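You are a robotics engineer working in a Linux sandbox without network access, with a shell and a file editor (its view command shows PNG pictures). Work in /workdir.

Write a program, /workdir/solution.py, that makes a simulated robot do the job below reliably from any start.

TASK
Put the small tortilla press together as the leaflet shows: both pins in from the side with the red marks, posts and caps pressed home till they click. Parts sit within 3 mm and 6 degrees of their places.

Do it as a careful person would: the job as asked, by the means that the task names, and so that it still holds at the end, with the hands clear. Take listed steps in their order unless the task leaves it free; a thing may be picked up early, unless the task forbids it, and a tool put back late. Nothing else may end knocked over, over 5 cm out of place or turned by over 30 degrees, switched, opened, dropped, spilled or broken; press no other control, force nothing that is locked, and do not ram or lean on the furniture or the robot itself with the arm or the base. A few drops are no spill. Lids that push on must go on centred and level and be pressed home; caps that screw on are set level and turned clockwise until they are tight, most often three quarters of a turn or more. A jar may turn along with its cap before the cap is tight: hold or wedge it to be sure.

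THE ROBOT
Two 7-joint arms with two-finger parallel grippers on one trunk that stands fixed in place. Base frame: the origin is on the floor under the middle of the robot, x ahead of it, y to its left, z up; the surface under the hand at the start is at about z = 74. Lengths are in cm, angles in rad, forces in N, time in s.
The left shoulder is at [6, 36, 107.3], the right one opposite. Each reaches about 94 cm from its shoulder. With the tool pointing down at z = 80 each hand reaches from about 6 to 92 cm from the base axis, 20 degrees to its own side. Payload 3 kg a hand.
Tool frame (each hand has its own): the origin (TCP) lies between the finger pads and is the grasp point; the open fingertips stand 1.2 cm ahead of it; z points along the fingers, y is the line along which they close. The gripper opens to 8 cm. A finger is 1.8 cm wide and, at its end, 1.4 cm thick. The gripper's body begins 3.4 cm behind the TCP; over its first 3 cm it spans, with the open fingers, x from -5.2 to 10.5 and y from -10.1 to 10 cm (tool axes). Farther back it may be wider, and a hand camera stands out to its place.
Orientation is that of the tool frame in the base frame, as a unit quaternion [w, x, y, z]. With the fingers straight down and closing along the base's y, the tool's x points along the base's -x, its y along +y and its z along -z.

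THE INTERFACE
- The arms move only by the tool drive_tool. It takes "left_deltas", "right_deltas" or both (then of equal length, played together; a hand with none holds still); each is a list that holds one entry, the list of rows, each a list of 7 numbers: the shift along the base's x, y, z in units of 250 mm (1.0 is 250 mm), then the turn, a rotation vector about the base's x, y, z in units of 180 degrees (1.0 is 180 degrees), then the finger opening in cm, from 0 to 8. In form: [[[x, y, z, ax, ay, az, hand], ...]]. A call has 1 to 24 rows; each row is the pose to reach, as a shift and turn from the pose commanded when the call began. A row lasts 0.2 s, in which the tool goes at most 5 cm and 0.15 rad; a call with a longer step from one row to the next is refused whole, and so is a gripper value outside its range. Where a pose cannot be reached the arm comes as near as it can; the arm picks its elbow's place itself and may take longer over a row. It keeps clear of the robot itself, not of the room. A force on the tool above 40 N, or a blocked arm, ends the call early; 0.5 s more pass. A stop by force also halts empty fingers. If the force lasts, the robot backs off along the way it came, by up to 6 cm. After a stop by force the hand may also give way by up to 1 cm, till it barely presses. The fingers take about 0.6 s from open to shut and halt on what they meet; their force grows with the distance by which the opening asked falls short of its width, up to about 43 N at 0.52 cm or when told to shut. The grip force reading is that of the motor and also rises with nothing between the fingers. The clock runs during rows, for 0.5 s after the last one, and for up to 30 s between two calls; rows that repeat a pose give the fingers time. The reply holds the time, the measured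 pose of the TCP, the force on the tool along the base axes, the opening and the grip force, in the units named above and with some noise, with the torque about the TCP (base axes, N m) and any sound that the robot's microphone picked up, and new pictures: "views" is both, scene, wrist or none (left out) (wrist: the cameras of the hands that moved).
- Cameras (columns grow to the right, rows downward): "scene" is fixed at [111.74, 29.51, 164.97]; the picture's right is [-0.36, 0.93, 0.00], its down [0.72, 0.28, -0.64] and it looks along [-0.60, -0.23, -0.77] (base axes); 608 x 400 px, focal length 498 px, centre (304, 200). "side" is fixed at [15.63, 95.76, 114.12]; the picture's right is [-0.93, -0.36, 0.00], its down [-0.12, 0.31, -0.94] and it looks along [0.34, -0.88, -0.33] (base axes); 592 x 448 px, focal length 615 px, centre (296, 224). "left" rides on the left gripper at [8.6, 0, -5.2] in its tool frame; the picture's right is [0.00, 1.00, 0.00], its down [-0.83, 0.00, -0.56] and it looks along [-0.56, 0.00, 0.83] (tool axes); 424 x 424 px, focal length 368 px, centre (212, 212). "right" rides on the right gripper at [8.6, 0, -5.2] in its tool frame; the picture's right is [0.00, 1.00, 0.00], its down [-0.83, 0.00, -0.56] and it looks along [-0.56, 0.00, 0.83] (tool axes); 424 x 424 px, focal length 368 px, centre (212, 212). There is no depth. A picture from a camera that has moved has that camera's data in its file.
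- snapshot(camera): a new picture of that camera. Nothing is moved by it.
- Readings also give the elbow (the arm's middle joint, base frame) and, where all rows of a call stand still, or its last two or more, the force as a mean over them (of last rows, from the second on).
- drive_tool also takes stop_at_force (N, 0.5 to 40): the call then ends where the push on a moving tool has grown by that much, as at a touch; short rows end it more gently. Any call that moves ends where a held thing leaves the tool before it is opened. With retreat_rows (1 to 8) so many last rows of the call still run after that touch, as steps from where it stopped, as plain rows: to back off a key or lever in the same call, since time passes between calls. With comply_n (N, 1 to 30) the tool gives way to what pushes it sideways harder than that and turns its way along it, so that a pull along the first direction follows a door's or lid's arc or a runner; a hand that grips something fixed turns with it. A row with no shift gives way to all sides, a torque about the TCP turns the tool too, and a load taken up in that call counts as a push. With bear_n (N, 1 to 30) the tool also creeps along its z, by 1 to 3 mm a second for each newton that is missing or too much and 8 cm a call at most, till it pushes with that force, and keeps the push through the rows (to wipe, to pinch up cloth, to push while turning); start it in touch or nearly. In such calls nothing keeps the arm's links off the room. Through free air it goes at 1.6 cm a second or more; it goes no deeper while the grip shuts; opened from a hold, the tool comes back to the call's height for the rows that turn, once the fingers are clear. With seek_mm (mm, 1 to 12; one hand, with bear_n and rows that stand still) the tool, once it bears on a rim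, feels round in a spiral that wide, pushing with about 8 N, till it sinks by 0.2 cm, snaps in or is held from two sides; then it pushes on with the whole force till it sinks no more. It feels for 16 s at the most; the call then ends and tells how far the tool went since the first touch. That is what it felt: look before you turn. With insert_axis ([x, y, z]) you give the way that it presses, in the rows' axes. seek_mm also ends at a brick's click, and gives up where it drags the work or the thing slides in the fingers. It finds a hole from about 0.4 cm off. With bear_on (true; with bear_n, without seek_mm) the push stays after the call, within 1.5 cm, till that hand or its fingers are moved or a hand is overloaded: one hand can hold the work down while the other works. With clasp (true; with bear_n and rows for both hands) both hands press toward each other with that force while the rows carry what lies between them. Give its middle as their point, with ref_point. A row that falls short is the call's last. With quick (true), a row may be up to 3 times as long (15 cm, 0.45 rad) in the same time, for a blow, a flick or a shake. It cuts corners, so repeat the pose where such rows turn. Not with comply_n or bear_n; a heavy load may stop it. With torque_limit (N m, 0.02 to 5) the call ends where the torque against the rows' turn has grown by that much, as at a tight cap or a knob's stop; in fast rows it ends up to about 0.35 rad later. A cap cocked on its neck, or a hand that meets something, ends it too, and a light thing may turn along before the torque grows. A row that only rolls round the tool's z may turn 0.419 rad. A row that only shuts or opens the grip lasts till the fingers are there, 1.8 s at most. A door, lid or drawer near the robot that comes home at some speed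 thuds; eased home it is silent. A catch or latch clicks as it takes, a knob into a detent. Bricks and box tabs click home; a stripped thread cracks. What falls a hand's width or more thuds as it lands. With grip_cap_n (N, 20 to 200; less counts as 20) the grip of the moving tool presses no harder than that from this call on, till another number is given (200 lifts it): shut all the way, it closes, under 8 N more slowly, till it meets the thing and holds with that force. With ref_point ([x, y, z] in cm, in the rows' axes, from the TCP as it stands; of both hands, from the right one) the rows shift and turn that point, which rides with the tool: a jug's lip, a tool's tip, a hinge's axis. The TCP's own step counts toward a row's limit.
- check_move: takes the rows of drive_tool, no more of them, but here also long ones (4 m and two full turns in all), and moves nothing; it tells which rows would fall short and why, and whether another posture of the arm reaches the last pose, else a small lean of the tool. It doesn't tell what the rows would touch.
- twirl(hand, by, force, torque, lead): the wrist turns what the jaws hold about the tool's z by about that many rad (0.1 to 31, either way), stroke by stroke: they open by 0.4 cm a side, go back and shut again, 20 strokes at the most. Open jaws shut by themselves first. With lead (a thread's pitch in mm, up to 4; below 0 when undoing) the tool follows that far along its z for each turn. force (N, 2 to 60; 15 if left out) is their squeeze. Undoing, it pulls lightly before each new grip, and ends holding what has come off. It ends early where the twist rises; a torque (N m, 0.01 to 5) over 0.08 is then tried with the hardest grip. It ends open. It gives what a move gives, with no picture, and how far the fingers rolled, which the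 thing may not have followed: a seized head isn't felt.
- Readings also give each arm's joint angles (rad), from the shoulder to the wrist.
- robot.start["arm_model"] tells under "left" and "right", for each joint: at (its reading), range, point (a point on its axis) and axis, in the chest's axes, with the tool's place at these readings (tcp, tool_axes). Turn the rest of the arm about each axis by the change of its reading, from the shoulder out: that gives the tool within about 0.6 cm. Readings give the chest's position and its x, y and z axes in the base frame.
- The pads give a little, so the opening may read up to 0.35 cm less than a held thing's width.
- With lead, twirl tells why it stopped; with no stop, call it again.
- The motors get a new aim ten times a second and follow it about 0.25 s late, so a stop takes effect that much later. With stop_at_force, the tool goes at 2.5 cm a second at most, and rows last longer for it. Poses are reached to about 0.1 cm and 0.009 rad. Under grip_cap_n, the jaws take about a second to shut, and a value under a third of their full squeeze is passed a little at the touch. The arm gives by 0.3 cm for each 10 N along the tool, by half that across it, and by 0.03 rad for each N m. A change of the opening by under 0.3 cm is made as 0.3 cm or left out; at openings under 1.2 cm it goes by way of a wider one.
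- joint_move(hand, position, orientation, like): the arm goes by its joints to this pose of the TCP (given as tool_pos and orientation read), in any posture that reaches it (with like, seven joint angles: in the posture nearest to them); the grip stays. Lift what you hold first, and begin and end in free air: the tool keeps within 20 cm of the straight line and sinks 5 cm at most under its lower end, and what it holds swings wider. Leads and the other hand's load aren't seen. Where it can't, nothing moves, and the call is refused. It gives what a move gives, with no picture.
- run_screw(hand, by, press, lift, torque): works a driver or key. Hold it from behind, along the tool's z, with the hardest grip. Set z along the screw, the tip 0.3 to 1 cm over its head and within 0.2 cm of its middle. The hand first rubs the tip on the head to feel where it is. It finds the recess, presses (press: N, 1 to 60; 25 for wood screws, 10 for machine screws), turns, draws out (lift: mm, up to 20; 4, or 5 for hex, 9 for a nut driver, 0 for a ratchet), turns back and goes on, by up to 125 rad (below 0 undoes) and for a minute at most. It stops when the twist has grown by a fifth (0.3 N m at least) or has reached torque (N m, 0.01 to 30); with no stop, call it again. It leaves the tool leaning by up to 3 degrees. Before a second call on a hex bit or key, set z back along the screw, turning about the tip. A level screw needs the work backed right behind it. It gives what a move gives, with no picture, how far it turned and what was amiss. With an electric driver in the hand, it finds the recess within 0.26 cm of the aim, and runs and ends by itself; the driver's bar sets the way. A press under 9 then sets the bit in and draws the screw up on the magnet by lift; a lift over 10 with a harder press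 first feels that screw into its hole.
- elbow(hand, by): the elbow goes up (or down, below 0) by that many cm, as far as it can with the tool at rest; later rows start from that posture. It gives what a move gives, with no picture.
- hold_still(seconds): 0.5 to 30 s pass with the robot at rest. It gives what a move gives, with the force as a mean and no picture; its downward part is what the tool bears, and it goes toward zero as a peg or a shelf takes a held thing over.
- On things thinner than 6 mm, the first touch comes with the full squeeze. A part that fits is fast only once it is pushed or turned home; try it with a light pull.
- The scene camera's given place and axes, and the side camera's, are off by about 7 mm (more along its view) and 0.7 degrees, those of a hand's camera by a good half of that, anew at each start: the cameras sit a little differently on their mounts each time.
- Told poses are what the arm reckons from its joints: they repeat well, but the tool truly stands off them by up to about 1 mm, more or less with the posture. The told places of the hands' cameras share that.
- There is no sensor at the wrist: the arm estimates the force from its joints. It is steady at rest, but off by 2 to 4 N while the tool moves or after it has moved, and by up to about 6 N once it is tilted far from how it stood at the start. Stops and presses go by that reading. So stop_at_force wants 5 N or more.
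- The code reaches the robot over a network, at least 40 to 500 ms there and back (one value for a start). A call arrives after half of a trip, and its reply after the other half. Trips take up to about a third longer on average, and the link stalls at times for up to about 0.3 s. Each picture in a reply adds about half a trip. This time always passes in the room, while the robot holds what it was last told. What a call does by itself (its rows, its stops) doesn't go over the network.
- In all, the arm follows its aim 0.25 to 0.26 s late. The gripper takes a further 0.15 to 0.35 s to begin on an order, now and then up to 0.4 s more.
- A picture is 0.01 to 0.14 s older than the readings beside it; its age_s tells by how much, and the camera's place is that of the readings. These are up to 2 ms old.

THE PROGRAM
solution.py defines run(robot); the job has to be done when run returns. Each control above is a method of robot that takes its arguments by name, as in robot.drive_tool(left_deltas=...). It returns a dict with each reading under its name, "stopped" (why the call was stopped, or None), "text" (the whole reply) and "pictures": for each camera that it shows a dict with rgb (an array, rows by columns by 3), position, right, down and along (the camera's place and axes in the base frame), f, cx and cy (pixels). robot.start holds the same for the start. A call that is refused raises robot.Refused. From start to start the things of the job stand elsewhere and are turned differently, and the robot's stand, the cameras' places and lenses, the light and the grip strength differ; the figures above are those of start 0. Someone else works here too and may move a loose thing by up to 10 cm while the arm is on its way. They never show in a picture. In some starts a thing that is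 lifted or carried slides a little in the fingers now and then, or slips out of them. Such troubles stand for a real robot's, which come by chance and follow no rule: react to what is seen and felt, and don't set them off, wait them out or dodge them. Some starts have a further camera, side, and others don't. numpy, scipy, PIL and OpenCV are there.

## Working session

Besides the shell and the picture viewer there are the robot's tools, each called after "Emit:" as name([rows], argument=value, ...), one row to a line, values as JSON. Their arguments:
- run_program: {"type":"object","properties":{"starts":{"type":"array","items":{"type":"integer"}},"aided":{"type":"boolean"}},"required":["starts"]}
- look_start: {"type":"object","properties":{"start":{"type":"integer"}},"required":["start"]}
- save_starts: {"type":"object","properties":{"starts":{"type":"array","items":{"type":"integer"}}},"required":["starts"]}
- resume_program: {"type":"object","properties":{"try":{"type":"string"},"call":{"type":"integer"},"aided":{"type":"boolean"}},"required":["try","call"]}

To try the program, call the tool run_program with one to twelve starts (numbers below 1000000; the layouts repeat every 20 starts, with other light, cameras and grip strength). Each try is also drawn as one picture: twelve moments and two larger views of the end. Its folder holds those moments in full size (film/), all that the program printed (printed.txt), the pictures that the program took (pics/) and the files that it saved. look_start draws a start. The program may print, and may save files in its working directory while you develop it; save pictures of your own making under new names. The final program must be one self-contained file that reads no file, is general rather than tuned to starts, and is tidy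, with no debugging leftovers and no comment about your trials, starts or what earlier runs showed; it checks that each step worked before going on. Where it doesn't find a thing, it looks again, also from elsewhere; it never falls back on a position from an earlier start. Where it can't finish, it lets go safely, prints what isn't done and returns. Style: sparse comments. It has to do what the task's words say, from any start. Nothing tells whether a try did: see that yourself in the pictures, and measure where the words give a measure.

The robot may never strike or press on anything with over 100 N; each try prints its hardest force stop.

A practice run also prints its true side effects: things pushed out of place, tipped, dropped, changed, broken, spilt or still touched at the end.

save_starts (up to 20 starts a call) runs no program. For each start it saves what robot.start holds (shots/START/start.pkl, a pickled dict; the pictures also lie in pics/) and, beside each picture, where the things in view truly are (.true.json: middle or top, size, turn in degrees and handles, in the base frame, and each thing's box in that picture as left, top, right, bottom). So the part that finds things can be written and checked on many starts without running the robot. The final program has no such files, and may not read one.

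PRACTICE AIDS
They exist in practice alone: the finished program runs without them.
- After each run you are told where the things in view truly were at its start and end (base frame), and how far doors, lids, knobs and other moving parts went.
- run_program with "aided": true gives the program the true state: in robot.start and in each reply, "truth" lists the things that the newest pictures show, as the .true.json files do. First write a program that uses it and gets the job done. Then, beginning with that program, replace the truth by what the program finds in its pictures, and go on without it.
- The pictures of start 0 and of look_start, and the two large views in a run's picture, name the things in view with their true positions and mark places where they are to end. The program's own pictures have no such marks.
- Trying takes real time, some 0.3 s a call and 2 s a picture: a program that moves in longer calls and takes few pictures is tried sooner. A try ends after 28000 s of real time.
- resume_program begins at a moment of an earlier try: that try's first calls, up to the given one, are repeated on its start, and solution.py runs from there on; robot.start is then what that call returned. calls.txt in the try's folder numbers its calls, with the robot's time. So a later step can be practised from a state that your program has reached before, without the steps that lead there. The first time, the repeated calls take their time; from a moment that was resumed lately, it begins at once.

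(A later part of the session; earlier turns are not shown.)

```bash
cd /workdir; cat src/d_parts.py src/b_vision.py
```

```text
# ---------------------------------------------------------------- parts

ACROSS = turn('z', 90)


class Thing:
    """Something on the table. Its pose counts from its carrier: a hand, the base, or nothing."""
    # The attitudes in which it is expected, may lie after a fall, or may lean on something.
    rests, fallen, leans = [shift()], [], []
    # Poses that look the same but for the holes, and those holes.
    twins, bores = [], []
    # How far its pose is in doubt on the table and in the fingers, and the score of a sure sighting.
    slack, wobble, sure = spread(2, 2, 0.08, 0.05, 0.05, 10), spread(0.4, 0.12, 0.4, 0.4, 4, 0.4), 0.5
    middle, key, distance = (0, 0, 0), (0, 0, 0), 24
    # A site is where the tool may hold it: a frame, the width there, how far the TCP stays back, a cost.
    sites, rolls, sides = [], [shift()], ('left', 'right')
    pitches, gapes = (0, 15, -15, 30, -30), (1.8, 1.1, 0.6)
    # Spare sites only serve to lay it down anew, in one of its lays or at a tip from which it topples into that.
    spare_sites, lays, tips = [], [shift()], (0,)

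    def __init__(self, name, shape):
        self.name, self.shape = name, shape
        self.carrier, self.local, self.lost, self.doubted, self.brought = None, None, True, [], 0

    @property
    def known(self):
        return not self.lost and getattr(self.carrier, 'known', True)

    @property
    def pose(self):
        return self.local if self.carrier is None else self.carrier.pose @ self.local

    @property
    def centre(self):
        return place(self.pose, self.middle)

    @property
    def figure(self):
        return self.shape

    @property
    def radius(self):
        return norm(np.ptp(np.reshape(self.shape.bounds, (-1, 3)), axis=0)) / 2

    @property
    def rounds(self):
        """Its attitudes for a search: on the board, leaning, and on the table or the press."""
        lying = [self.grounded(T) for T in self.rests[:1] + self.fallen]
        return [self.rests + lying[1:], [self.grounded(T) for T in self.leans],
                [shift(z=z) @ T for z in (-BOARD_HEIGHT, 2.8, 4.75) for T in lying]]

    def body(self, pose=None):
        return solid(self.shape.bounds, self.pose if pose is None else pose)

    def rides_on(self, thing):
        return isinstance(thing, Base) and self.carrier is thing

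    def put(self, pose, carrier=None):
        self.carrier, self.local, self.lost = carrier, pose if carrier is None else inv(carrier.pose) @ pose, False

    def lose(self):
        self.carrier, self.local, self.lost = None, self.pose, True

    def tidy(self, pose):
        """Of the poses that are the same for this thing, the one to work with."""
        return pose

    def grounded(self, attitude):
        return shift(z=-lowest(self.body(attitude))) @ attitude

    def goals(self, mounted):
        """Where the hand may let go, in the base's frame: a cost, the pose, and the pose to come from."""
        return []

    def grips(self, spare=False):
        """Ways to take it: a cost, its roll into line with the pads, the tool's pose on it, the width."""
        ways = itertools.product(self.sites + self.spare_sites * spare, (0, 180), self.pitches, self.rolls)
        for (site, width, back, cost), flip, pitch, roll in ways:
            grip = site @ turn('z', flip) @ turn('y', pitch) @ DOWN @ shift(z=-back)
            yield cost + abs(pitch) / 60 + norm(rotvec(roll)) * 1.5, roll, grip, width

    def releases(self, grip, width):
        """Ways to lay it on level ground from this grip: a cost, its pose as it is let go, and as it then lies."""
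        options = []
        for lay, tip in itertools.product(self.lays, self.tips):
            release = self.grounded(turn('y', tip) @ lay)
            drop = max(0, 0.1 - lowest(hand_body(release @ grip, width + 1)))
            if tilt(release @ grip) < 55 and drop < 3:
                cost = drop + tilt(release @ grip) / 90 + abs(tip) / 60
                options.append((cost, shift(z=drop) @ release, self.grounded(lay)))
        return cheapest(options)


class Leaflet(Thing):
    rests = [shift(z=0.1 - BOARD_HEIGHT) @ turn('y', LEAFLET_TILT)]


class Base(Thing):
    middle = key = (0, -0.8, 2.7)
    sites = [(shift(x, 9, 3.2) @ ACROSS, 2.0, 0, 0) for x in (-4, 4)]
    sites += [(shift(x, SOCKET_Y, 7), 2.92, 0, 1) for x in (-SOCKET_X, SOCKET_X)]
    pitches, sure, rounds = (0,), 0.45, None

    def __init__(self, parts):
        super().__init__('base', BASE)
        self.parts = parts

    @property
    def mounted(self):
        return [part for part in self.parts if part.carrier is self]

    @property
    def figure(self):
        return Assembly([(BASE, shift()), *((part.shape, part.local) for part in self.mounted)])


class Post(Thing):
    middle, distance, sure = (0, 0, 5), 20, 0.6
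    slack = spread(2, 2, 0.1, 0.5, 0.5, 10)
    fallen = [turn('y', 90), turn('x', 90)]
    leans = [turn(axis, degrees) for axis in 'xy' for degrees in (25, 50, 72, 108)]
    twins, bores = [shift(z=POST_HEIGHT) @ turn('x', 180)], [(x, 0, POST_HOLE) for x in (-0.85, 0.85)]
    sites = [(shift(z=6.7), 2.92, 0, 0), (shift(z=6.7), 2.92, 0.8, 0.4),
             (shift(z=7.3) @ ACROSS, 1.7, 0, 0.5), (shift(z=7.3) @ ACROSS, 1.7, 0.5, 0.7)]
    spare_sites = [(shift(z=z) @ spin @ turn('y', pitch), width, 0.6, 0)
                   for z, pitch in ((4, 90), (4, -90), (1.2, 180)) for spin, width in ((shift(), 2.92), (ACROSS, 1.7))]
    pitches = (0, 15, -15, 30, -30, 45, -45, 52, -52, 60, -60)
    lays = [shift()] + [turn(axis, degrees) for axis in 'xy' for degrees in (90, -90)]

    def goals(self, mounted):
        for x, flip in itertools.product((-SOCKET_X, SOCKET_X), (0, 180)):
            goal = shift(x, SOCKET_Y, SOCKET_FLOOR) @ turn('z', flip)
            if all(gap(goal, part.local) > 1 for part in mounted):
                yield 0, goal, shift(z=SOCKET_TOP - SOCKET_FLOOR + 1) @ goal


class Lid(Thing):
    middle, key, seat, rise = (0, 1.5, 2), (0, 9.1, 1), shift(0, -0.1, 2.8), 2.9
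    slack = spread(2, 2, 0.15, 0.5, 0.5, 10)
    leans = [turn(axis, degrees) for axis in 'xy' for degrees in (7, -7, 15, -15, 25, -25)]
    sites = [(shift(0, 0.57 + y, 3.3) @ ACROSS, 3.0, 0, abs(y) / 4) for y in (0, -2, 2)]

    def goals(self, mounted):
        yield 0, self.seat, shift(z=self.rise) @ self.seat


class Lever(Thing):
    middle, seat, rise, distance = (0, 11.8, 0), shift(0, *PIVOT), 3.4, 28
    rests = [shift(z=1.4) @ turn('y', roll) for roll in (0, -20, 20)]
    leans = [turn('x', degrees) for degrees in (7, -7, 14, -14, 22, -22)]
    twins, bores = [turn('y', 90)], [(-1.1, 0, 0), (1.1, 0, 0)]
    slack = spread(2, 2, 0.4, 4, 4, 10)
    sites = [(shift(0, 11.3 + y, 0) @ ACROSS, 2.2, 0.45, abs(y) / 5) for y in (0, -3, 3, -6, 6)]
    spare_sites = [(shift(0, 20.5, 0) @ turn('y', roll) @ ACROSS, 2.0, 0.6, 0) for roll in (0, 70, -70, 110, -110)]
    spare_sites += [(shift(0, 11.3, 0) @ turn('y', roll) @ ACROSS, 2.2, 0.45, 0) for roll in (90, -90)]
    rolls = [turn('y', roll) for roll in (0, -10, 10, -20, 20, -30, 30)]
    lays, tips = [shift(), turn('y', 180)], (0, 35, -35)

    def tidy(self, pose):
        return pose if pose[2, 2] > 0 else pose @ turn('y', 180)

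    def goals(self, mounted):
        yield 0, self.seat, shift(z=self.rise) @ self.seat


class Round(Thing):
    rolls = [turn('x', roll) for roll in (0, -15, 15, -30, 30)]
    lays, distance = [turn('x', roll) for roll in range(0, 360, 30)], 18

    def __init__(self, name, shape, axis, face):
        super().__init__(name, shape)
        self.axis, self.face = axis, face

    def tidy(self, pose):
        return pose @ turn('x', -np.degrees(np.arctan2(pose[2, 1], pose[2, 2])))


class Pin(Round):
    rests, fallen = [shift(z=0.95)], [turn('y', 3.5)]
    leans = [turn('y', degrees) for degrees in (12, -6, 22, -15, -28)]
    slack, sure, sides = spread(2, 2, 0.12, 1.5, 1.5, 10), 0.4, ('right',)
    sites = [(shift(-0.55), 1.72, 0.5, 0), (shift(0), 1.72, 0.5, 0.4), (shift(-0.55), 1.72, 0.9, 0.6)]

    def __init__(self, name, shape, axis, face, through):
        super().__init__(name, shape, axis, face)
        self.length, self.through = shape.rods[1][2], through
        self.middle, self.key = (self.length / 2 - 1, 0, 0), (self.length, 0, 0)
        self.seat = shift(face + 0.8, *axis) @ turn('z', 180)

    def goals(self, mounted):
        for short, roll in itertools.product((0.15, 1, 2, 2.7, 3.4, 4.2), (0, -15, 15)):
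            seat = self.seat @ turn('x', roll)
            yield short / 10 + abs(roll) / 30, seat @ shift(-short), seat @ shift(-self.length - 0.4)


class Cap(Round):
    key, distance, sure = (0.73, 0, 0), 16, 0.5
    rests, fallen = [shift(z=1.05)], [turn('y', 90)]
    twins, bores = [shift(-0.1) @ turn('z', 180)], [key]
    slack, wobble = spread(2, 2, 0.2, 1.5, 1.5, 15), spread(0.4, 0.12, 0.4, 0.4, 1.5, 0.4)
    sites = [(shift(x), 1.7, 1.03, abs(x + 0.3)) for x in (-0.3, 0.1, -0.7)]
    spare_sites = [(turn('x', spin) @ turn('y', pitch), 1.7, 0.7, 0)
                   for spin in (0, 60, 120) for pitch in (50, 72, 90, 108, -50, -72, -90, -108)]
    spare_sites += [(shift(y=y) @ ACROSS, 1.55, 0.5, abs(y)) for y in (0, -0.5, 0.5)]
    pitches, gapes, tips, sides = (0,), (0.8,), (0, 28, -28), ('left',)

    def __init__(self, name, shape, pin):
        super().__init__(name, shape, pin.axis, pin.face)
        self.pin, self.seat = pin, shift(pin.face + 0.8 - pin.length + 0.25, *pin.axis)

    def goals(self, mounted):
        for roll in (0, -15, 15, -30, -34, -38):
            seat = self.seat @ turn('x', roll)
            yield abs(roll) / 60, seat @ shift(-0.15), shift(-2.3, 0, 1) @ seat


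# ---------------------------------------------------------------- pictures

CAMERA = shift(8.65, 0, -5.09) @ turn('y', -34.23) @ turn('z', 90)
# How many pixels far a fit looks for edges, step by step.
FINE, NARROW, WIDE = (3, 2, 2), (6, 4, 3, 2, 2), (12, 9, 6, 4, 3, 2, 2)
OPPONENT = np.array([[0.33, 0.34, 0.33], [1, -1, 0], [0.4, 0.4, -0.8]], np.float32)


def ramp(value, zero, one):
    return np.clip((value - zero) / (one - zero), 0, 1)


def pick_pixels(image, uv, how=cv2.INTER_LINEAR):
    uv = uv.astype(np.float32)
    return cv2.remap(image, uv[..., 0], uv[..., 1], how, borderMode=cv2.BORDER_REPLICATE)


class Eye:
    """A hand's camera at some pose of that hand, with the things that may stand in its way."""

    def __init__(self, hand, tool, things):
        self.hand, self.tool, self.things, self.opening = hand, tool, things, hand.opening
        self.hands = [(hand, finger_boxes(hand.opening), tool),
                      (hand.other, HAND_BOXES + finger_boxes(hand.other.opening), hand.other.pose)]

    @property
    def camera(self):
        return self.tool @ self.hand.mount

    def project(self, points):
        local = place(inv(self.camera), points)
        return local[..., :2] / np.maximum(local[..., 2:], 1e-3) * self.hand.focal + self.hand.centre

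    def sees(self, points, subject=None, margin=4):
        uv = self.project(points)
        seen = ((uv > margin) & (uv < 2 * self.hand.centre - margin)).all(1)
        things = [(t, t.shape.cores, t.pose) for t in self.things if t.known and not t.rides_on(subject)]
        for owner, boxes, pose in self.hands + things:
            if owner is not subject and seen.any():
                back = inv(pose)
                seen[seen] = ~ray_hits(place(back, points[seen]), place(back, self.camera[:3, 3]), boxes)
        return seen

    def outline(self, shape, pose, subject):
        """For each edge sample in view: its point, its pixel, the edge's direction in the picture,
        and how many pixels the edge goes sideways as the point moves."""
        camera = self.camera
        samples = shape.edges(place(inv(pose), camera[:3, 3]))
        samples = samples[self.sees(place(pose, samples[:, :3] + samples[:, 6:]), subject)]
        points = place(pose, samples[:, :3])
        uv = self.project(points)
        tangent = self.project(points + 0.01 * samples[:, 3:6] @ pose[:3, :3].T) - uv
        keep = norm(tangent, axis=1) > 0.02
        points, uv, tangent = points[keep], uv[keep], tangent[keep] / norm(tangent[keep], axis=1, keepdims=True)
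        normal = tangent[:, ::-1] * [-1, 1]
        slope = np.c_[normal * self.hand.focal, -((uv - self.hand.centre) * normal).sum(1)]
        return points, uv, tangent, slope / place(inv(camera), points)[:, 2:] @ camera[:3, :3].T

    def information(self, thing, point):
        points, _, _, slopes = self.outline(thing.figure, thing.pose, thing)
        J = twist_slopes(points, slopes, shift(*point))
        return J.T @ J


class View(Eye):
    """A hand camera's picture."""

    def __init__(self, hand, reply, things):
        picture = reply['pictures'][hand.side]
        axes = np.array([picture[k] for k in ('right', 'down', 'along')], float).T
        tool = shift(*reply[hand.side + '_tool_pos'])
        tool[:3, :3] = Rotation.from_matrix(axes @ CAMERA[:3, :3].T).as_matrix()
        super().__init__(hand, tool, things)
        self.rgb = picture['rgb'].astype(np.float32)
        self.image = cv2.GaussianBlur(self.rgb, (0, 0), 0.6) @ OPPONENT.T
        self.slopes = np.gradient(self.image, axis=(1, 0))
        self.colours = self.colour_classes()

    def colour_classes(self):
        log = np.log(cv2.GaussianBlur(self.rgb, (0, 0), 1.0) + 8)
        r, g, b = log[:300].reshape(-1, 3).T
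        neutral = (abs(r - b + 0.08) < 0.2) & (abs(2 * g - r - b) < 0.2) & (g > 4.1) & (g < 5.4)
        white = np.median(np.c_[r, g, b][neutral], 0) if neutral.sum() > 3000 else np.array([4.89, 4.92, 4.97])
        r, g, b = np.moveaxis(log - white.astype(np.float32), 2, 0)
        hue, grey = (r - g) / np.maximum(r - b, 0.1), ramp(abs(r - b), 0.25, 0.12)
        black = grey * ramp(g, -0.1, -0.45)
        return {'grey': grey, 'wood': 1 - grey, 'black': black, 'bare': grey - black,
                'dark': ramp(r - g, 0.17, 0.28) * ramp(hue, 0.43, 0.5),
                'light': ramp(r - b, 0.15, 0.28) * ramp(r - g, 0.36, 0.27) * ramp(g, -0.35, -0.1)}

    def measure(self, shape, pose, reach, subject=None):
        """For each edge sample in view: its point, how far the picture's edge lies from it (pixels),
        how strong that edge is, and how that distance changes as the point moves."""
        points, uv, tangent, slopes = self.outline(shape, pose, subject)
        if not len(points):
            return points, np.zeros(0), np.zeros(0), slopes
        normal = tangent[:, ::-1] * [-1, 1]
        offsets = np.arange(-reach - 0.5, reach + 0.6, 0.5)
        path = uv[:, None] + normal[:, None] * offsets[:, None]
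        gx, gy = (sum(pick_pixels(s, path + k * tangent[:, None], cv2.INTER_CUBIC) for k in (-1, 0, 1)) / 3
                  for s in self.slopes)
        across, along = (norm(gx * d[:, :1, None] + gy * d[:, 1:, None], axis=2) for d in (normal, tangent))
        peak = (across[:, 1:-1] >= across[:, :-2]) & (across[:, 1:-1] > across[:, 2:])
        strength = np.maximum(across - along, 0)[:, 1:-1] * peak
        edge = (np.sqrt(strength) * np.exp(-0.5 * (offsets[1:-1] / reach) ** 2)).argmax(1)
        rows = np.arange(len(points))
        a, b, c = (across[rows, edge + k] for k in range(3))
        miss = offsets[edge + 1] + np.clip(0.25 * (a - c) / np.minimum(a - 2 * b + c, -1e-6), -0.25, 0.25)
        return points, miss, ramp(strength[rows, edge], 1.0, 8.0), slopes

    def contrast(self, pose, centre, subject):
        """How a hole in a face across the x axis stands out from its rim; None where it isn't seen."""
        inner, outer = (place(pose, ring(centre, 0, radius, count=8)[:, :3]) for radius in (0.15, 0.6))
        sight = place(inv(pose), self.camera[:3, 3]) - centre
        if sight[0] * np.sign(centre[0]) < 0.35 * norm(sight) or not self.sees(inner, subject).all():
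            return None
        inner, outer = (np.median(pick_pixels(self.image[..., 0], self.project(p)[None])) for p in (inner, outer))
        return abs(float(np.log((outer + 4) / (inner + 4))))


def twist_slopes(points, slopes, frame):
    return np.hstack([slopes @ frame[:3, :3], np.cross(points - frame[:3, 3], slopes) @ frame[:3, :3]])


def robust_step(J, miss, weight, reach, spread, so_far):
    stiffness = 1 / np.maximum(spread, 1e-6) ** 2
    step = np.zeros(J.shape[1])
    for scale in (1.0, 0.6, 0.4, 0.3, 0.25, 0.25):
        w = weight / (1 + ((J @ step - miss) / (scale * reach)) ** 2) ** 1.5 * min(1, 2 / reach)
        step = np.linalg.solve(J.T @ (J * w[:, None]) + np.diag(stiffness), J.T @ (w * miss) - stiffness * so_far)
    return step


def spread(x, y, z, rx, ry, rz):
    return np.r_[x, y, z, np.radians([rx, ry, rz])]


def agreement(miss, weight):
    return weight * np.exp(-0.5 * (miss / 0.8) ** 2)


def support(miss, weight):
    return float(np.mean(agreement(miss, weight))) if len(miss) >= 12 else 0.0


def evenness(shape, pose, views, subject):
    """How well the weakest quarter of the outline is seen, against the whole of it."""
    weakest, whole = 0.0, 1e-6
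    for view in views:
        points, miss, weight, _ = view.measure(shape, pose, 2, subject)
        if len(points) >= 24:
            uv = view.project(points)
            x, y = np.linalg.svd(uv - uv.mean(0), full_matrices=False)[0].T
            sectors = np.array_split(np.argsort(np.arctan2(y, x)), 8)
            shares = sorted(np.mean(agreement(miss[k], weight[k])) for k in sectors)
            weakest, whole = weakest + len(points) * np.mean(shares[:2]), whole + len(points) * np.mean(shares)
    return weakest / whole


def fit(shape, pose, views, freedom, reaches, subject=None, carriers=None, pivot=None):
    """Moves the pose till the shape's edges lie on those of the views; returns it and how well they do.
    With carriers, the pose counts from these frames, one a view. Freedom is in the axes of the pivot."""
    carriers = carriers or [np.eye(4)] * len(views)
    pivot = shift(*pose[:3, 3]) if pivot is None else pivot
    first, total = pose, np.zeros(6)
    for k, reach in enumerate((*reaches, 2)):
        found = [v.measure(shape, c @ pose, reach, subject) for v, c in zip(views, carriers)]
        miss, weight = (np.concatenate([f[i] for f in found]) for i in (1, 2))
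        if len(miss) < 12 or k == len(reaches):
            return pose, support(miss, weight)
        here = pivot @ shift(*total[:3])
        J = np.vstack([twist_slopes(f[0], f[3], c @ here) for f, c in zip(found, carriers)])
        total += robust_step(J, miss, weight, reach, freedom, total)
        pose = pivot @ twist(total) @ inv(pivot) @ first


def calibrate(hand, views, part):
    """Finds how the camera sits on the hand, from the fingers and the base. Returns the base's pose and the fit."""
    freedom = np.r_[spread(0.5, 0.5, 0.5, 0.5, 0.5, 0.5), spread(3, 3, 0.3, 0.05, 0.05, 10), [0.03] * 3 * len(views)]
    total, first, base, hand.mount = np.zeros(len(freedom)), part.pose, part.pose, CAMERA
    for reach, finger_reach in ((14, 0), (10, 0), (7, 0), (5, 14), (4, 8), (3, 5), (2, 3), (2, 2)):
        rows, misses, weights = [], [], []
        for k, view in enumerate(views):
            own = slice(12 + 3 * k, 15 + 3 * k)
            targets = [(BASE, shift(*total[own]) @ base, reach, part)]
            if finger_reach:
                targets.append((finger_shape(view.opening), view.tool, finger_reach, hand))
            for shape, pose, width, subject in targets:
                points, miss, weight, slopes = view.measure(shape, pose, width, subject)
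                J = np.zeros((len(miss), len(total)))
                J[:, :6] = -twist_slopes(points, slopes, view.camera)
                if shape is BASE:
                    J[:, 6:12], J[:, own] = twist_slopes(points, slopes, shift(*base[:3, 3])), slopes
                rows.append(J)
                misses.append(miss)
                weights.append(weight)
        miss, weight = np.concatenate(misses), np.concatenate(weights)
        total += robust_step(np.vstack(rows), miss, weight, max(reach, finger_reach / 2), freedom, total)
        hand.mount = CAMERA @ twist(total[:6])
        base = shift(*first[:3, 3]) @ twist(total[6:12]) @ moved(first, 0)
    return base, support(miss, weight)


def colour_match(shape, pose, views, subject, ground=True):
    shares = []
    for floor, groups in ((0.1, shape.spots), (0.4, shape.beside if ground else ())):
        for name, spots in groups:
            points = place(pose, spots)
            values = [pick_pixels(v.colours[name], v.project(points)[None])[0][v.sees(points, subject)] for v in views]
            values = np.concatenate(values)
            shares += [floor + (1 - floor) * min(1.0, values.mean() / 0.8)] if len(values) else []
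    return float(np.prod(shares))


class Plan:
    """The views laid flat on level planes over a part of the table, for searching it."""
    BINS = 12

    def __init__(self, views, low, high, subject, cell):
        self.views, self.subject, self.cell, self.planes = views, subject, cell, {}
        self.xs, self.ys = (np.arange(low[k], high[k], cell) for k in range(2))

    def plane(self, height):
        if height not in self.planes:
            x, y = np.meshgrid(self.xs, self.ys, indexing='ij')
            points = np.dstack([x, y, np.full_like(x, height)])
            count, layers = np.zeros(x.shape, np.float32), {}
            for view in self.views:
                coarse = points[::3, ::3]
                seen = view.sees(coarse.reshape(-1, 3), self.subject, 8).reshape(coarse.shape[:2])
                seen = np.kron(seen, np.ones((3, 3), np.float32))[:len(x), :x.shape[1]]
                uv = view.project(points)
                blur = max(0.3, 0.4 * self.cell * view.hand.focal / max(view.camera[2, 3] - height, 5))
                gx, gy = np.gradient(pick_pixels(cv2.GaussianBlur(view.image, (0, 0), blur), uv), axis=(0, 1))
                c, s = (gy * gy - gx * gx).sum(2), -2 * (gx * gy).sum(2)
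                size = np.hypot(c, s) + 1e-6
                gain = ramp(np.sqrt(size), 2, 10) / size
                new = {k: gain * np.maximum(c * np.cos(a) + s * np.sin(a), 0) ** 2 / size
                       for k, a in enumerate(np.arange(self.BINS, dtype=np.float32) * 2 * np.pi / self.BINS)}
                new.update({name: pick_pixels(image, uv) for name, image in view.colours.items()})
                for key, layer in new.items():
                    layers[key] = layers.get(key, 0) + seen * layer
                count += seen
            self.planes[height] = {key: cv2.GaussianBlur(layer / np.maximum(count, 1), (0, 0), 0.7)
                                   for key, layer in layers.items()}
        return self.planes[height]

    def search(self, shape, rest, ground, count, yaws):
        """The likeliest poses of a shape that rests like this, turned about the vertical."""
        rest = shift(z=ground) @ rest
        samples = shape.edges(place(inv(rest), [0, 0, 1000]))
        points, directions = place(rest, samples[:, :3]), samples[:, 3:6] @ rest[:3, :3].T
        level = abs(directions[:, 2]) < 0.5
        chosen = np.flatnonzero(level & (points[:, 2] >= min(points[level, 2].max() - 0.01, ground + 0.5)))
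        chosen = chosen[np.linspace(0, len(chosen) - 1, min(len(chosen), 70)).astype(int)]
        probes = [(points[k], heading(directions[k]), 1 / len(chosen)) for k in chosen]
        for share, groups in ((0.5, shape.spots), (0.3, shape.beside)):
            probes += [(point, name, share / len(spots) / len(groups)) for name, spots in groups for point in place(rest, spots)]
        middle = np.mean([p[0] for p in probes], 0) * [1, 1, 0]
        radius = max(norm((p[0] - middle)[:2]) for p in probes)
        nx, ny, peaks = len(self.xs), len(self.ys), []
        for yaw in np.arange(*yaws, min(10.0, np.degrees(2.5 * self.cell / radius))):
            spin, score = turn('z', yaw) @ shift(*-middle), np.zeros((nx, ny), np.float32)
            for point, kind, share in probes:
                key = kind if isinstance(kind, str) else round((kind + yaw) * self.BINS / 180) % self.BINS
                i, j = np.round(place(spin, point)[:2] / self.cell).astype(int)
                layer = self.plane(0.5 * round(point[2] / 0.5))[key][max(i, 0):nx + i, max(j, 0):ny + j]
                score[max(-i, 0):nx - i, max(-j, 0):ny - j] += np.float32(share) * layer
            for _ in range(5):
                i, j = np.unravel_index(score.argmax(), score.shape)
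                at = shift(self.xs[i], self.ys[j], 0)
                peaks.append((score[i, j], yaw, at, at @ spin @ rest))
                score[max(0, i - 8):i + 9, max(0, j - 8):j + 9] = 0
        kept = []
        for peak in sorted(peaks, key=lambda p: -p[0]):
            if len(kept) < count and all(gap(peak[2], k[2]) > 1.5 or abs(wrap(peak[1] - k[1])) > 60 for k in kept):
                kept.append(peak)
        return [peak[3] for peak in kept]
```

```bash
cd /workdir; cat src/e_bench.py
```

```text
# ---------------------------------------------------------------- looking and moving among the things

class Bench:
    """What is known of the table, and the moves and looks that keep clear of the things on it."""

    def __init__(self, robot):
        self.robot, self.log, self.level = robot, [robot.start], 74 + BOARD_HEIGHT
        self.left, self.right = self.hands = [Hand(robot, side, self.log) for side in ('left', 'right')]
        self.left.other, self.right.other = self.right, self.left
        self.board, self.leaflet = Thing('board', BOARD), Leaflet('leaflet', LEAFLET)
        self.lid, self.lever = Lid('lid', LID), Lever('lever', LEVER)
        self.posts = [Post('first post', POST), Post('second post', POST)]
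        self.pins = [Pin('long pin', LONG_PIN, HINGE, 5.0, self.lid), Pin('short pin', SHORT_PIN, PIVOT, 2.97, self.lever)]
        self.caps = [Cap(pin.name + "'s cap", CAP, pin) for pin in self.pins]
        self.parts = [*self.posts, self.lid, self.pins[0], self.caps[0], self.lever, self.pins[1], self.caps[1]]
        self.base = Base(self.parts)
        self.things, self.cradles, self.surveyed = [self.leaflet, self.base, *self.parts], [], False

    def held(self, hand):
        return next((part for part in self.parts if part.carrier is hand), None)

    def nearest_hand(self, point):
        free = [hand for hand in self.hands if not self.held(hand)]
        return min(free, key=lambda hand: abs(norm(hand.shoulder - point) - 50))

    def obstacles(self, hand, ignore=(), other=True):
        solids = [solid([((0, -150, -10), (200, 150, 0))], shift(z=self.level))]
        solids += [solid([((-9, -9, -35), (9, 9, 12))], shift(*h.shoulder)) for h in self.hands]
        solids += [t.body() for t in self.things
                   if t.known and t not in ignore and t.carrier is not hand and (other or t.carrier is not hand.other)]
        if other:
            solids.append(hand_body(hand.other.pose, hand.other.opening))
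        return np.concatenate(solids)

    def room(self, hand, T, obstacles):
        """The clearance of the hand and its load at this pose."""
        load, body = self.held(hand), hand_body(T, hand.opening)
        return clearance(np.concatenate([body, load.body(T @ load.local)]) if load else body, obstacles)

    def routes(self, hand, goal):
        """The routes to the goal that keep clear, lowest first; they may be tight only straight over their ends."""
        start, obstacles = hand.pose, self.obstacles(hand)
        ends = [(T, self.room(hand, T, obstacles) - 0.1) for T in (start, goal)]
        limit = max(1.0, hand.strain(start) + 0.05, hand.strain(goal) + 0.05)
        routes, backs = {(): (0, [goal])}, (0, -4, -8, 4) if self.held(hand) else (0, 8, -8, 16)
        for back, height in itertools.product(backs, (7, 9, 11, 13, 15, 18, 22, 30, 38)):
            a, b = raised(start, self.level + height), raised(goal, self.level + height)
            routes.setdefault((back, a[2, 3], b[2, 3]), (height + abs(back), [a, shift(-back) @ a, shift(-back) @ b, b, goal]))
        for _, route in cheapest(routes.values()):
            for T in hand.path(route, 1.5, 0.08):
                need = min(1.5, *(room + 0.3 * norm((T - end)[:2, 3]) + 0.03 * angle(T, end) for end, room in ends))
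                if hand.strain(T) > limit or self.room(hand, T, obstacles) < need:
                    break
            else:
                yield route

    def travel(self, hand, goal, opening=None, tries=5):
        """Takes the hand to the goal by a clear route; tells whether there is one. Fingers shut early and open late."""
        opening = hand.asked if opening is None or self.held(hand) else opening
        for route in itertools.islice(self.routes(hand, goal), tries):
            reachable, ends_well = hand.check(route)
            if reachable:
                hand.asked = min(hand.asked, opening)
                arrived = hand.move(*route, step=2.0 if self.held(hand) else 4.5)
                self.check_hold(hand)
                if not arrived:
                    raise Trouble(f'the {hand.side} hand was stopped on its way')
                if opening > hand.asked:
                    hand.grip(opening)
                return True
            if not ends_well:
                break
        return False

    def go(self, hand, goal, opening=None):
        if not self.travel(hand, goal, opening, 30):
            raise Trouble(f'the {hand.side} hand has no clear way')

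    def park(self, hand):
        if gap(hand.pose, hand.rest) > 3:
            self.go(hand, hand.rest)
        if hand.wound:
            with contextlib.suppress(self.robot.Refused):
                hand.unwind()

    def check_hold(self, hand):
        part = self.held(hand)
        if part and hand.opening < 1.0:
            part.lose()
            raise Trouble(f'the {part.name} slipped out of the {hand.side} hand')

    def look(self, hand):
        hand.drive([hand.pose], views='wrist')
        note('LOOK', hand, None)  #D
        self.check_hold(hand)
        return View(hand, self.log[-1], self.things)

    def overview(self, nudge=0.0):
        views = []
        for hand, ys in ((self.left, (46, 21)), (self.right, (-3, -28))):
            for y in ys:
                if self.travel(hand, shift(45 + nudge, y + nudge, 118 - abs(nudge)) @ turn('y', 20) @ DOWN, 8.0):
                    views.append(self.look(hand))
            self.park(hand)
        return views

    def study(self, hand, subjects, point, distance, leans=(-25, -5, 12, 28), count=2):
        """Pictures from the places that tell best where the subjects are at this point."""
        obstacles, options = self.obstacles(hand), []
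        for yaw, lean, extra in itertools.product(range(-180, 180, 30), leans, (0, 7, 15)):
            T = aimed(point, yaw, lean, distance + extra)
            crossed = (hand.sign * (place(T, ARM) - place(hand.other.pose, ARM))[:, 1] < -2).any()
            if not crossed and hand.strain(T) < 0.8 and self.room(hand, T, obstacles) > 2:
                eye = Eye(hand, T, self.things)
                options.append((T, 0.05 * np.array([eye.information(thing, point) for thing in subjects])))
        known, views = np.diag(1 / spread(0.3, 0.3, 0.3, 2, 2, 2) ** 2), []

        def doubt(option):
            errors = np.sqrt(np.trace(inv(known + option[1])[:, :3, :3], axis1=1, axis2=2))
            return errors.sum() * (1 + angle(hand.pose, option[0]) / 900 + 0.2 * hand.strain(option[0]))

        for _ in range(count + 14):
            if options and len(views) < count:
                options.sort(key=doubt)
                T, information = options.pop(0)
                if self.travel(hand, T):
                    views.append(self.look(hand))
                    known = known + information
                    options = [o for o in options if angle(o[0], T) > 35]
        note('study', subjects[0], None, len(views), len(options), *np.sqrt(np.diag(inv(known)[0])[:3]) if views else ())  #D
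        if not views:
            raise Trouble(f'the {hand.side} hand gets no view of the {subjects[0].name}')
        return views

    def judge(self, thing, pose, views, reaches, slack=None):
        """Fits the thing from this pose; returns how well edges and colours agree, and the pose."""
        slack, figure = thing.slack if slack is None else slack, thing.figure
        pose, edges = fit(figure, pose, views, slack, reaches, thing, pivot=shift(*place(pose, thing.middle)))
        pose = thing.tidy(pose)
        distant = min(gap(view.camera, pose @ shift(*thing.middle)) for view in views) > thing.distance + 9
        return edges * colour_match(figure, pose, views, thing, distant and pose[2, 3] < self.level + 2), pose

    def face(self, thing, views):
        """Of the poses that look alike, takes the one whose holes show."""
        def evidence(pose):
            marks = [view.contrast(pose, np.array(bore, float), thing) for view in views for bore in thing.bores]
            return sum(min(mark, 0.5) - 0.2 for mark in marks if mark is not None)

        poses = [thing.pose, *(thing.tidy(thing.pose @ twin) for twin in thing.twins)]
        note('face', thing, None, *map(evidence, poses)) if thing.twins else None  #D
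        thing.put(max(poses, key=evidence), thing.carrier)

    def refit(self, thing, views, slack=None):
        """Updates a thing's pose; tells whether it is there, in the last view too."""
        score, pose = best(self.judge(thing, thing.pose, views, reaches, slack) for reaches in (FINE, WIDE))
        last = fit(thing.figure, pose, views[-1:], spread(0.05, 0.05, 0.05, 0.3, 0.3, 0.3), FINE, thing)[1]
        note('refit', thing, pose, score, last)  #D
        if score < 0.6 * thing.sure or last < 0.5 * thing.sure:
            return False
        thing.put(pose, thing.carrier)
        return True

    def plausible(self, thing, pose, views):
        """Near 1 for a pose that is in view, rests on something, cuts into nothing and wasn't ruled out before."""
        spots = place(pose, np.vstack([points for _, points in thing.figure.spots]))
        seen = np.any([view.sees(spots, thing) for view in views], 0).mean()
        doubts = sum(norm(place(pose, thing.middle) - spot) < 1.5 for spot in thing.doubted)
        if thing in self.parts:
            ground = [solid([((-200, -200, -20), (200, 200, -BOARD_HEIGHT)), ((-16.5, -42, -20), (16.5, 42, 0))], self.floor)]
            others = [t.body() for t in self.things if t.known and t is not thing]
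            doubts += 2 * (clearance(solid(thing.shape.cores, pose), np.concatenate(others)) < -0.4)
            doubts += 2 * (abs(clearance(thing.body(pose), np.concatenate(ground + others))) > 0.8)
        return min(1, seen / 0.6) * 0.6 ** doubts

    def find(self, thing, views, low, high, rounds=None, guesses=(), cell=0.2, yaws=(0, 360), least=0.15):
        """Searches the views between these corners, in rounds of ever rarer attitudes; tells whether it is found."""
        plan, found = Plan(views, low, high, thing, cell), []

        def weigh(guess, prior, check=True):
            score, pose = best(self.judge(thing, guess, views, reaches) for reaches in (NARROW, WIDE))
            score *= prior * (0.6 + 0.6 * evenness(thing.figure, pose, views, thing))
            return score * (self.plausible(thing, pose, views) if check else 1), pose, prior, check

        found += [weigh(guess, 1, False) for guess in guesses]
        for k, rests in enumerate(rounds or [thing.rests]):
            guesses = [guess for rest in rests for guess in plan.search(thing.figure, rest, self.level, 8, yaws)]
            found += [weigh(guess, 0.85 ** k) for guess in guesses]
            _, pose, *terms = best(found)
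            found += [weigh(shift(*step) @ pose, *terms) for step in 0.2 * np.vstack([np.eye(3), -np.eye(3)])]
            score, pose = best(found)[:2]
            if score > thing.sure:
                break
        note('find', thing, pose, score, max([f[0] for f in found if gap(f[1], pose) > 1 or angle(f[1], pose) > 20] + [0]), len(found))  #D
        if score > least:
            thing.put(pose)
        return score > least

    @property
    def floor(self):
        """The frame of the board's top."""
        return moved(self.board.pose, [*self.board.centre[:2], self.level])

    def on_board(self, margin):
        corners = place(self.board.pose, BOARD.fixed[:, :3])
        return corners.min(0) - margin, corners.max(0) + margin

    def search(self, thing):
        """Looks for a thing round its last place, then all over the table."""
        if thing.local is not None:
            goals = thing.goals(self.base.mounted) if self.base.known else ()
            guesses = [thing.pose, *(self.base.pose @ goal for _, goal, _ in itertools.islice(goals, 4))]
            near, reach = np.r_[thing.centre[:2], self.level], 13 + thing.radius
            hand = self.nearest_hand(near)
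            self.park(hand.other)
            thing.put(shift(z=self.level - lowest(thing.body())) @ thing.pose)
            try:
                views = self.study(hand, [thing], near, 22 + reach, (-28, -15))
            finally:
                thing.lose()
            if self.find(thing, views, near - reach, near + reach, thing.rounds, guesses, least=0.75 * thing.sure):
                return
        for nudge in (0, 6):
            if self.find(thing, self.overview(nudge), *self.on_board(14), thing.rounds, least=0.5 * thing.sure):
                return
        raise Trouble(f'the {thing.name} is nowhere to be seen')

    def find_setting(self, views):
        """Finds the board, and the leaflet behind it."""
        rough = {'cell': 0.5, 'yaws': (-20, 20), 'least': 0.05}
        return (self.find(self.board, views, (15, -60), (105, 80), **rough)
                and self.find(self.leaflet, views, self.board.centre + [12, -60, 0], (115, 80), **rough))

    def survey(self):
        """Finds the board, the leaflet and the base, calibrates both cameras on the base, then finds the parts."""
        for nudge in (0, 6, -5):
            views = self.overview(nudge)
            if self.find_setting(views) and self.find(self.base, views, *self.on_board(8), least=0.1):
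                break
        else:
            raise Trouble('the board, the leaflet or the base is nowhere to be seen')
        self.level = np.mean([self.calibrate(hand) for hand in self.hands])
        self.find_setting(views)
        for part in (self.lid, self.lever, *self.posts, *self.pins, *self.caps):
            self.find(part, views, *self.on_board(9))
        if all(cap.known for cap in self.caps):
            self.caps[1].local, self.caps[0].local = sorted((cap.local for cap in self.caps), key=lambda T: T[0, 3])
        self.cradles = [part.body() for part in (self.lever, *self.pins, *self.caps) if part.known]
        self.surveyed = True

    def calibrate(self, hand):
        self.park(hand.other)
        for attempt in range(3):
            views = []
            for yaw, lean, opening in ((0, -25, 6), (-45, -5, 4), (-90, 0, 4), (45, -5, 2)):
                if self.travel(hand, aimed(self.base.centre, yaw * hand.sign, lean, 28 + attempt), opening):
                    views.append(self.look(hand))
            pose, score = calibrate(hand, views, self.base) if len(views) > 2 else (None, 0)
            note('calibrate', self.base, pose, score, len(views), *(inv(CAMERA) @ hand.mount)[:3, 3])  #D
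            if score > 0.5:
                self.base.put(pose)
                return pose[2, 3]
            hand.mount = CAMERA
            self.search(self.base)
        raise Trouble(f'the {hand.side} camera could not be calibrated')

    def examine(self, hand, thing):
        """A close look at a loose thing; where it isn't at its place, it is searched for."""
        self.park(hand.other)
        views, near, reach = self.study(hand, [thing], thing.centre, thing.distance), thing.centre, 4 + thing.radius
        if self.find(thing, views, near - reach, near + reach, thing.rounds, [thing.pose], least=0.65 * thing.sure):
            self.face(thing, views)
            return views if norm(thing.centre - near) < 2.5 else None
        thing.doubted.append(near)
        self.search(thing)
        return None

    def see_base(self, views):
        """Keeps the base's pose up to date; it takes clear signs to shift it far."""
        base, pivot = self.base, shift(*self.base.centre)
        near = fit(base.figure, base.pose, views, spread(0.02, 0.02, 0.01, 0.01, 0.01, 0.1), FINE, base, pivot=pivot)
        far = fit(base.figure, base.pose, views, base.slack, WIDE, base, pivot=pivot)
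        pose, score = far if far[1] > near[1] + 0.05 else near
        note('see', base, pose, near[1], far[1], gap(near[0], far[0]))  #D
        if score < 0.35:
            base.lose()
            raise Trouble('the base is not seen at its place')
        base.put(pose)
```

```bash
cd /workdir; cat src/f_plans.py
```

```text
# ---------------------------------------------------------------- choosing grips and places

APPROACH = 3.5
Pickup = collections.namedtuple('Pickup', 'cost hand roll grip width gape')


def leeway(hand, poses, obstacles, opening):
    """The least clearance of the empty hand at these poses; far below 0 where the arm can't take them."""
    if max(map(hand.strain, poses)) >= 1:
        return -9.0
    return min(clearance(hand_body(T, opening), obstacles) for T in poses)


def pusher(side, x, axis, lean=0):
    """The pose, in the base's frame, of shut fingers that touch a pin's end or a cap at x, from that side."""
    edge = shift(x, axis[0], axis[1] - (0.15 if lean else 0.4)) @ turn('z', 90 + 90 * side)
    return edge @ turn('y', -lean) @ DOWN @ shift(0.9, 0, -1.2)


class Planner(Bench):
    def __init__(self, robot):
        super().__init__(robot)
        # After failures, chance varies the choice of grip.
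        self.chance, self.whim = np.random.default_rng(0), 0.0

    def deliveries(self, hand, part, grip, width):
        """Ways to bring a part held like this to its place: a cost, the goal, and the pose to come from."""
        options, obstacles = [], self.obstacles(hand, [part], other=False)
        for cost, goal, hover in part.goals(self.base.mounted) if hand.side in part.sides else ():
            poses = [self.base.pose @ T @ grip for T in (goal, hover)]
            room = leeway(hand, poses, obstacles, width)
            if room > -0.1:
                cost += max(map(hand.strain, poses)) ** 2 + 1.5 * max(0, 0.3 - room)
                options.append((cost + gap(self.base.pose @ goal, part.pose) / 50, goal, hover))
        return cheapest(options)

    def pickups(self, part, pose, hands, spare=False):
        """Ways to take a part that lies at this pose, about the cheapest first."""
        options, obstacles = [], self.obstacles(hands[0], [part], other=False)
        for hand, (cost, roll, grip, width) in itertools.product(hands, part.grips(spare)):
            T = pose @ roll @ grip
            if not self.held(hand) and tilt(T) < 62 and hand.strain(T) < 1 and abs((pose @ grip)[2, 1]) < 0.6:
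                far = max(0, -hand.sign * (T[1, 3] - self.base.centre[1])) / 40
                cost += hand.strain(T) ** 2 + far + tilt(T) / 90 + self.whim * self.chance.random()
                options.append((cost, hand, roll, grip, width))
        for cost, hand, roll, grip, width in cheapest(options):
            way = [pose @ roll @ grip @ shift(z=-back) for back in (0, APPROACH / 2, APPROACH)]
            gape = next((g for g in part.gapes if leeway(hand, way, obstacles, width + g) > 0.02), None)
            if gape:
                yield Pickup(cost + (part.gapes[0] - gape) / 3, hand, roll, grip, width, gape)

    def choose_pickup(self, part, hands, pose=None, spare=False):
        """The best way to take the part and then to bring it to its place or, with a spare grip, to lay it down."""
        best, hands = None, [hand for hand in hands if spare or hand.side in part.sides]
        for pickup in self.pickups(part, part.pose if pose is None else pose, hands, spare) if hands else ():
            if best and pickup.cost > best.cost:
                break
            onward = (part.releases(pickup.grip, pickup.width) if spare
                      else self.deliveries(pickup.hand, part, pickup.grip, pickup.width))
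            if onward and not (best and best.cost <= pickup.cost + onward[0][0]):
                best = pickup._replace(cost=pickup.cost + onward[0][0])
        return best

    def free_spots(self, hand, part):
        """Free places on the board for the part in the hand: its pose as it is let go, and as it then lies."""
        grip, board = inv(part.local), self.floor
        taken = np.concatenate([self.obstacles(hand, other=False)[1:], *self.cradles])
        handy = place(board, [0, sum(h.sign for h in self.hands if h.side in part.sides) * 14, 0])
        for _, release, rest in part.releases(grip, hand.opening)[:3]:
            spots, middle = [], place(rest, part.middle) * [1, 1, 0]
            for x, y, yaw in itertools.product(range(-12, 13, 4), range(-36, 37, 4), range(0, 360, 45)):
                spot = board @ shift(x, y) @ turn('z', yaw) @ shift(*-middle)
                corners = place(inv(board) @ spot @ rest, np.reshape(part.shape.bounds, (-1, 3)))
                strain = hand.strain(spot @ release @ grip)
                if (abs(corners[:, :2]) < (15, 40)).all() and strain < 0.8:
                    far = norm(place(spot, middle) - handy) / 25
                    spots.append((strain ** 2 + far + (0.3 + self.whim) * self.chance.random(), spot))
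            clear = (spot for _, spot in cheapest(spots) if clearance(part.body(spot @ rest), taken) > 3
                     and leeway(hand, [spot @ release @ grip], taken, hand.opening + 1) > 1)
            yield from ((spot @ release, spot @ rest) for spot in itertools.islice(clear, 20))

    def choose_spot(self, hand, part):
        """A free place from which the part can be taken the right way, or else any free place."""
        spots = list(self.free_spots(hand, part))
        if not spots:
            raise Trouble(f'there is no room to lay the {part.name} down')
        local = part.local
        part.lose()
        spot = next((s for s in spots if self.choose_pickup(part, self.hands, s[1])), spots[0])
        part.put(hand.pose @ local, hand)
        return spot

    def working_room(self, base):
        """The least clearance and the most strain of the hands at the pins, with the base at this pose."""
        poses = [(self.left, shift(-6.6, *HINGE) @ turn('x', -34) @ DOWN @ shift(z=-1), 1.7),
                 (self.left, pusher(-1, -5, PIVOT), 0.1), (self.right, pusher(1, 4.6, PIVOT, 20), 0.1)]
        for pin in self.pins:
            poses += [(self.right, shift(x) @ pin.seat @ DOWN @ shift(z=-0.5), 1.7) for x in (3, pin.length + 1)]
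        obstacles = np.concatenate([t.body() for t in (self.leaflet, self.lever) if t.known and t.carrier is None])
        return (min(clearance(hand_body(base @ T, opening), obstacles) for _, T, opening in poses),
                max(hand.strain(base @ T) for hand, T, _ in poses))

    def well_placed(self):
        room, strain = self.working_room(self.base.pose)
        return room > 0.3 and strain < 0.85 and abs(wrap(heading(self.base.pose[:3, 0]) + 90)) < 25

    def base_places(self):
        """Places on the board where both hands can work on the base, its red side to the right hand."""
        now, board, places = self.base.pose, self.board.pose, []
        square, facing = heading(-board[:3, 1]), heading(now[:3, 0])
        yaws = [square, facing] if abs(wrap(facing + 90)) < 20 else [square]
        for x, y, yaw in itertools.product(np.arange(-7, 7.1, 1.0), np.arange(-4.5, 4.6, 1.5), yaws):
            T = shift(*place(board, [x, y, 0])[:2], now[2, 3]) @ turn('z', yaw)
            room, strain = self.working_room(T)
            if room > 0.8 and strain < 0.82:
                places.append((gap(T, now) / 10 + angle(T, now) / 100 + strain ** 2 + max(0, 2.5 - room) / 4, T))
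        return [T for _, T in cheapest(places)[:25]]

    def choose_drag(self, hands):
        """A grip on the base and a way to slide and turn it to a better place, if there is one."""
        now, gape = self.base.pose, 1.1
        others = self.obstacles(self.left, [self.base, *self.base.mounted], other=False)[1:]
        on_top = self.obstacles(self.left, [self.base, *self.posts], other=False)
        for T, hand in itertools.product(self.base_places(), hands):
            least = wrap(heading(T[:3, 0]) - heading(now[:3, 0]))
            for by in [least] + [least - np.copysign(360, least)] * int(abs(least) > 120):
                way = [moved(now, now[:3, 3] + (T - now)[:3, 3] * k) for k in np.linspace(0, 1, 6)]
                way += [moved(turn('z', yaw) @ now, T[:3, 3]) for yaw in np.linspace(0, by, int(abs(by) / 10) + 2)[1:]]
                if min(clearance(self.base.body(B), others) for B in way[1:]) < 0.4:
                    continue
                pickups = [Pickup(cost + max(hand.strain(B @ grip) for B in way), hand, roll, grip, width, gape)
                           for cost, roll, grip, width in self.base.grips()]
                for pickup in cheapest(pickups):
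                    if (leeway(hand, [B @ pickup.grip for B in way], others, pickup.width + gape) > 0.02
                            and leeway(hand, [now @ pickup.grip], on_top, pickup.width + gape) > 0.02):
                        return pickup, way
        raise Trouble('there is no way to make room round the base')
```

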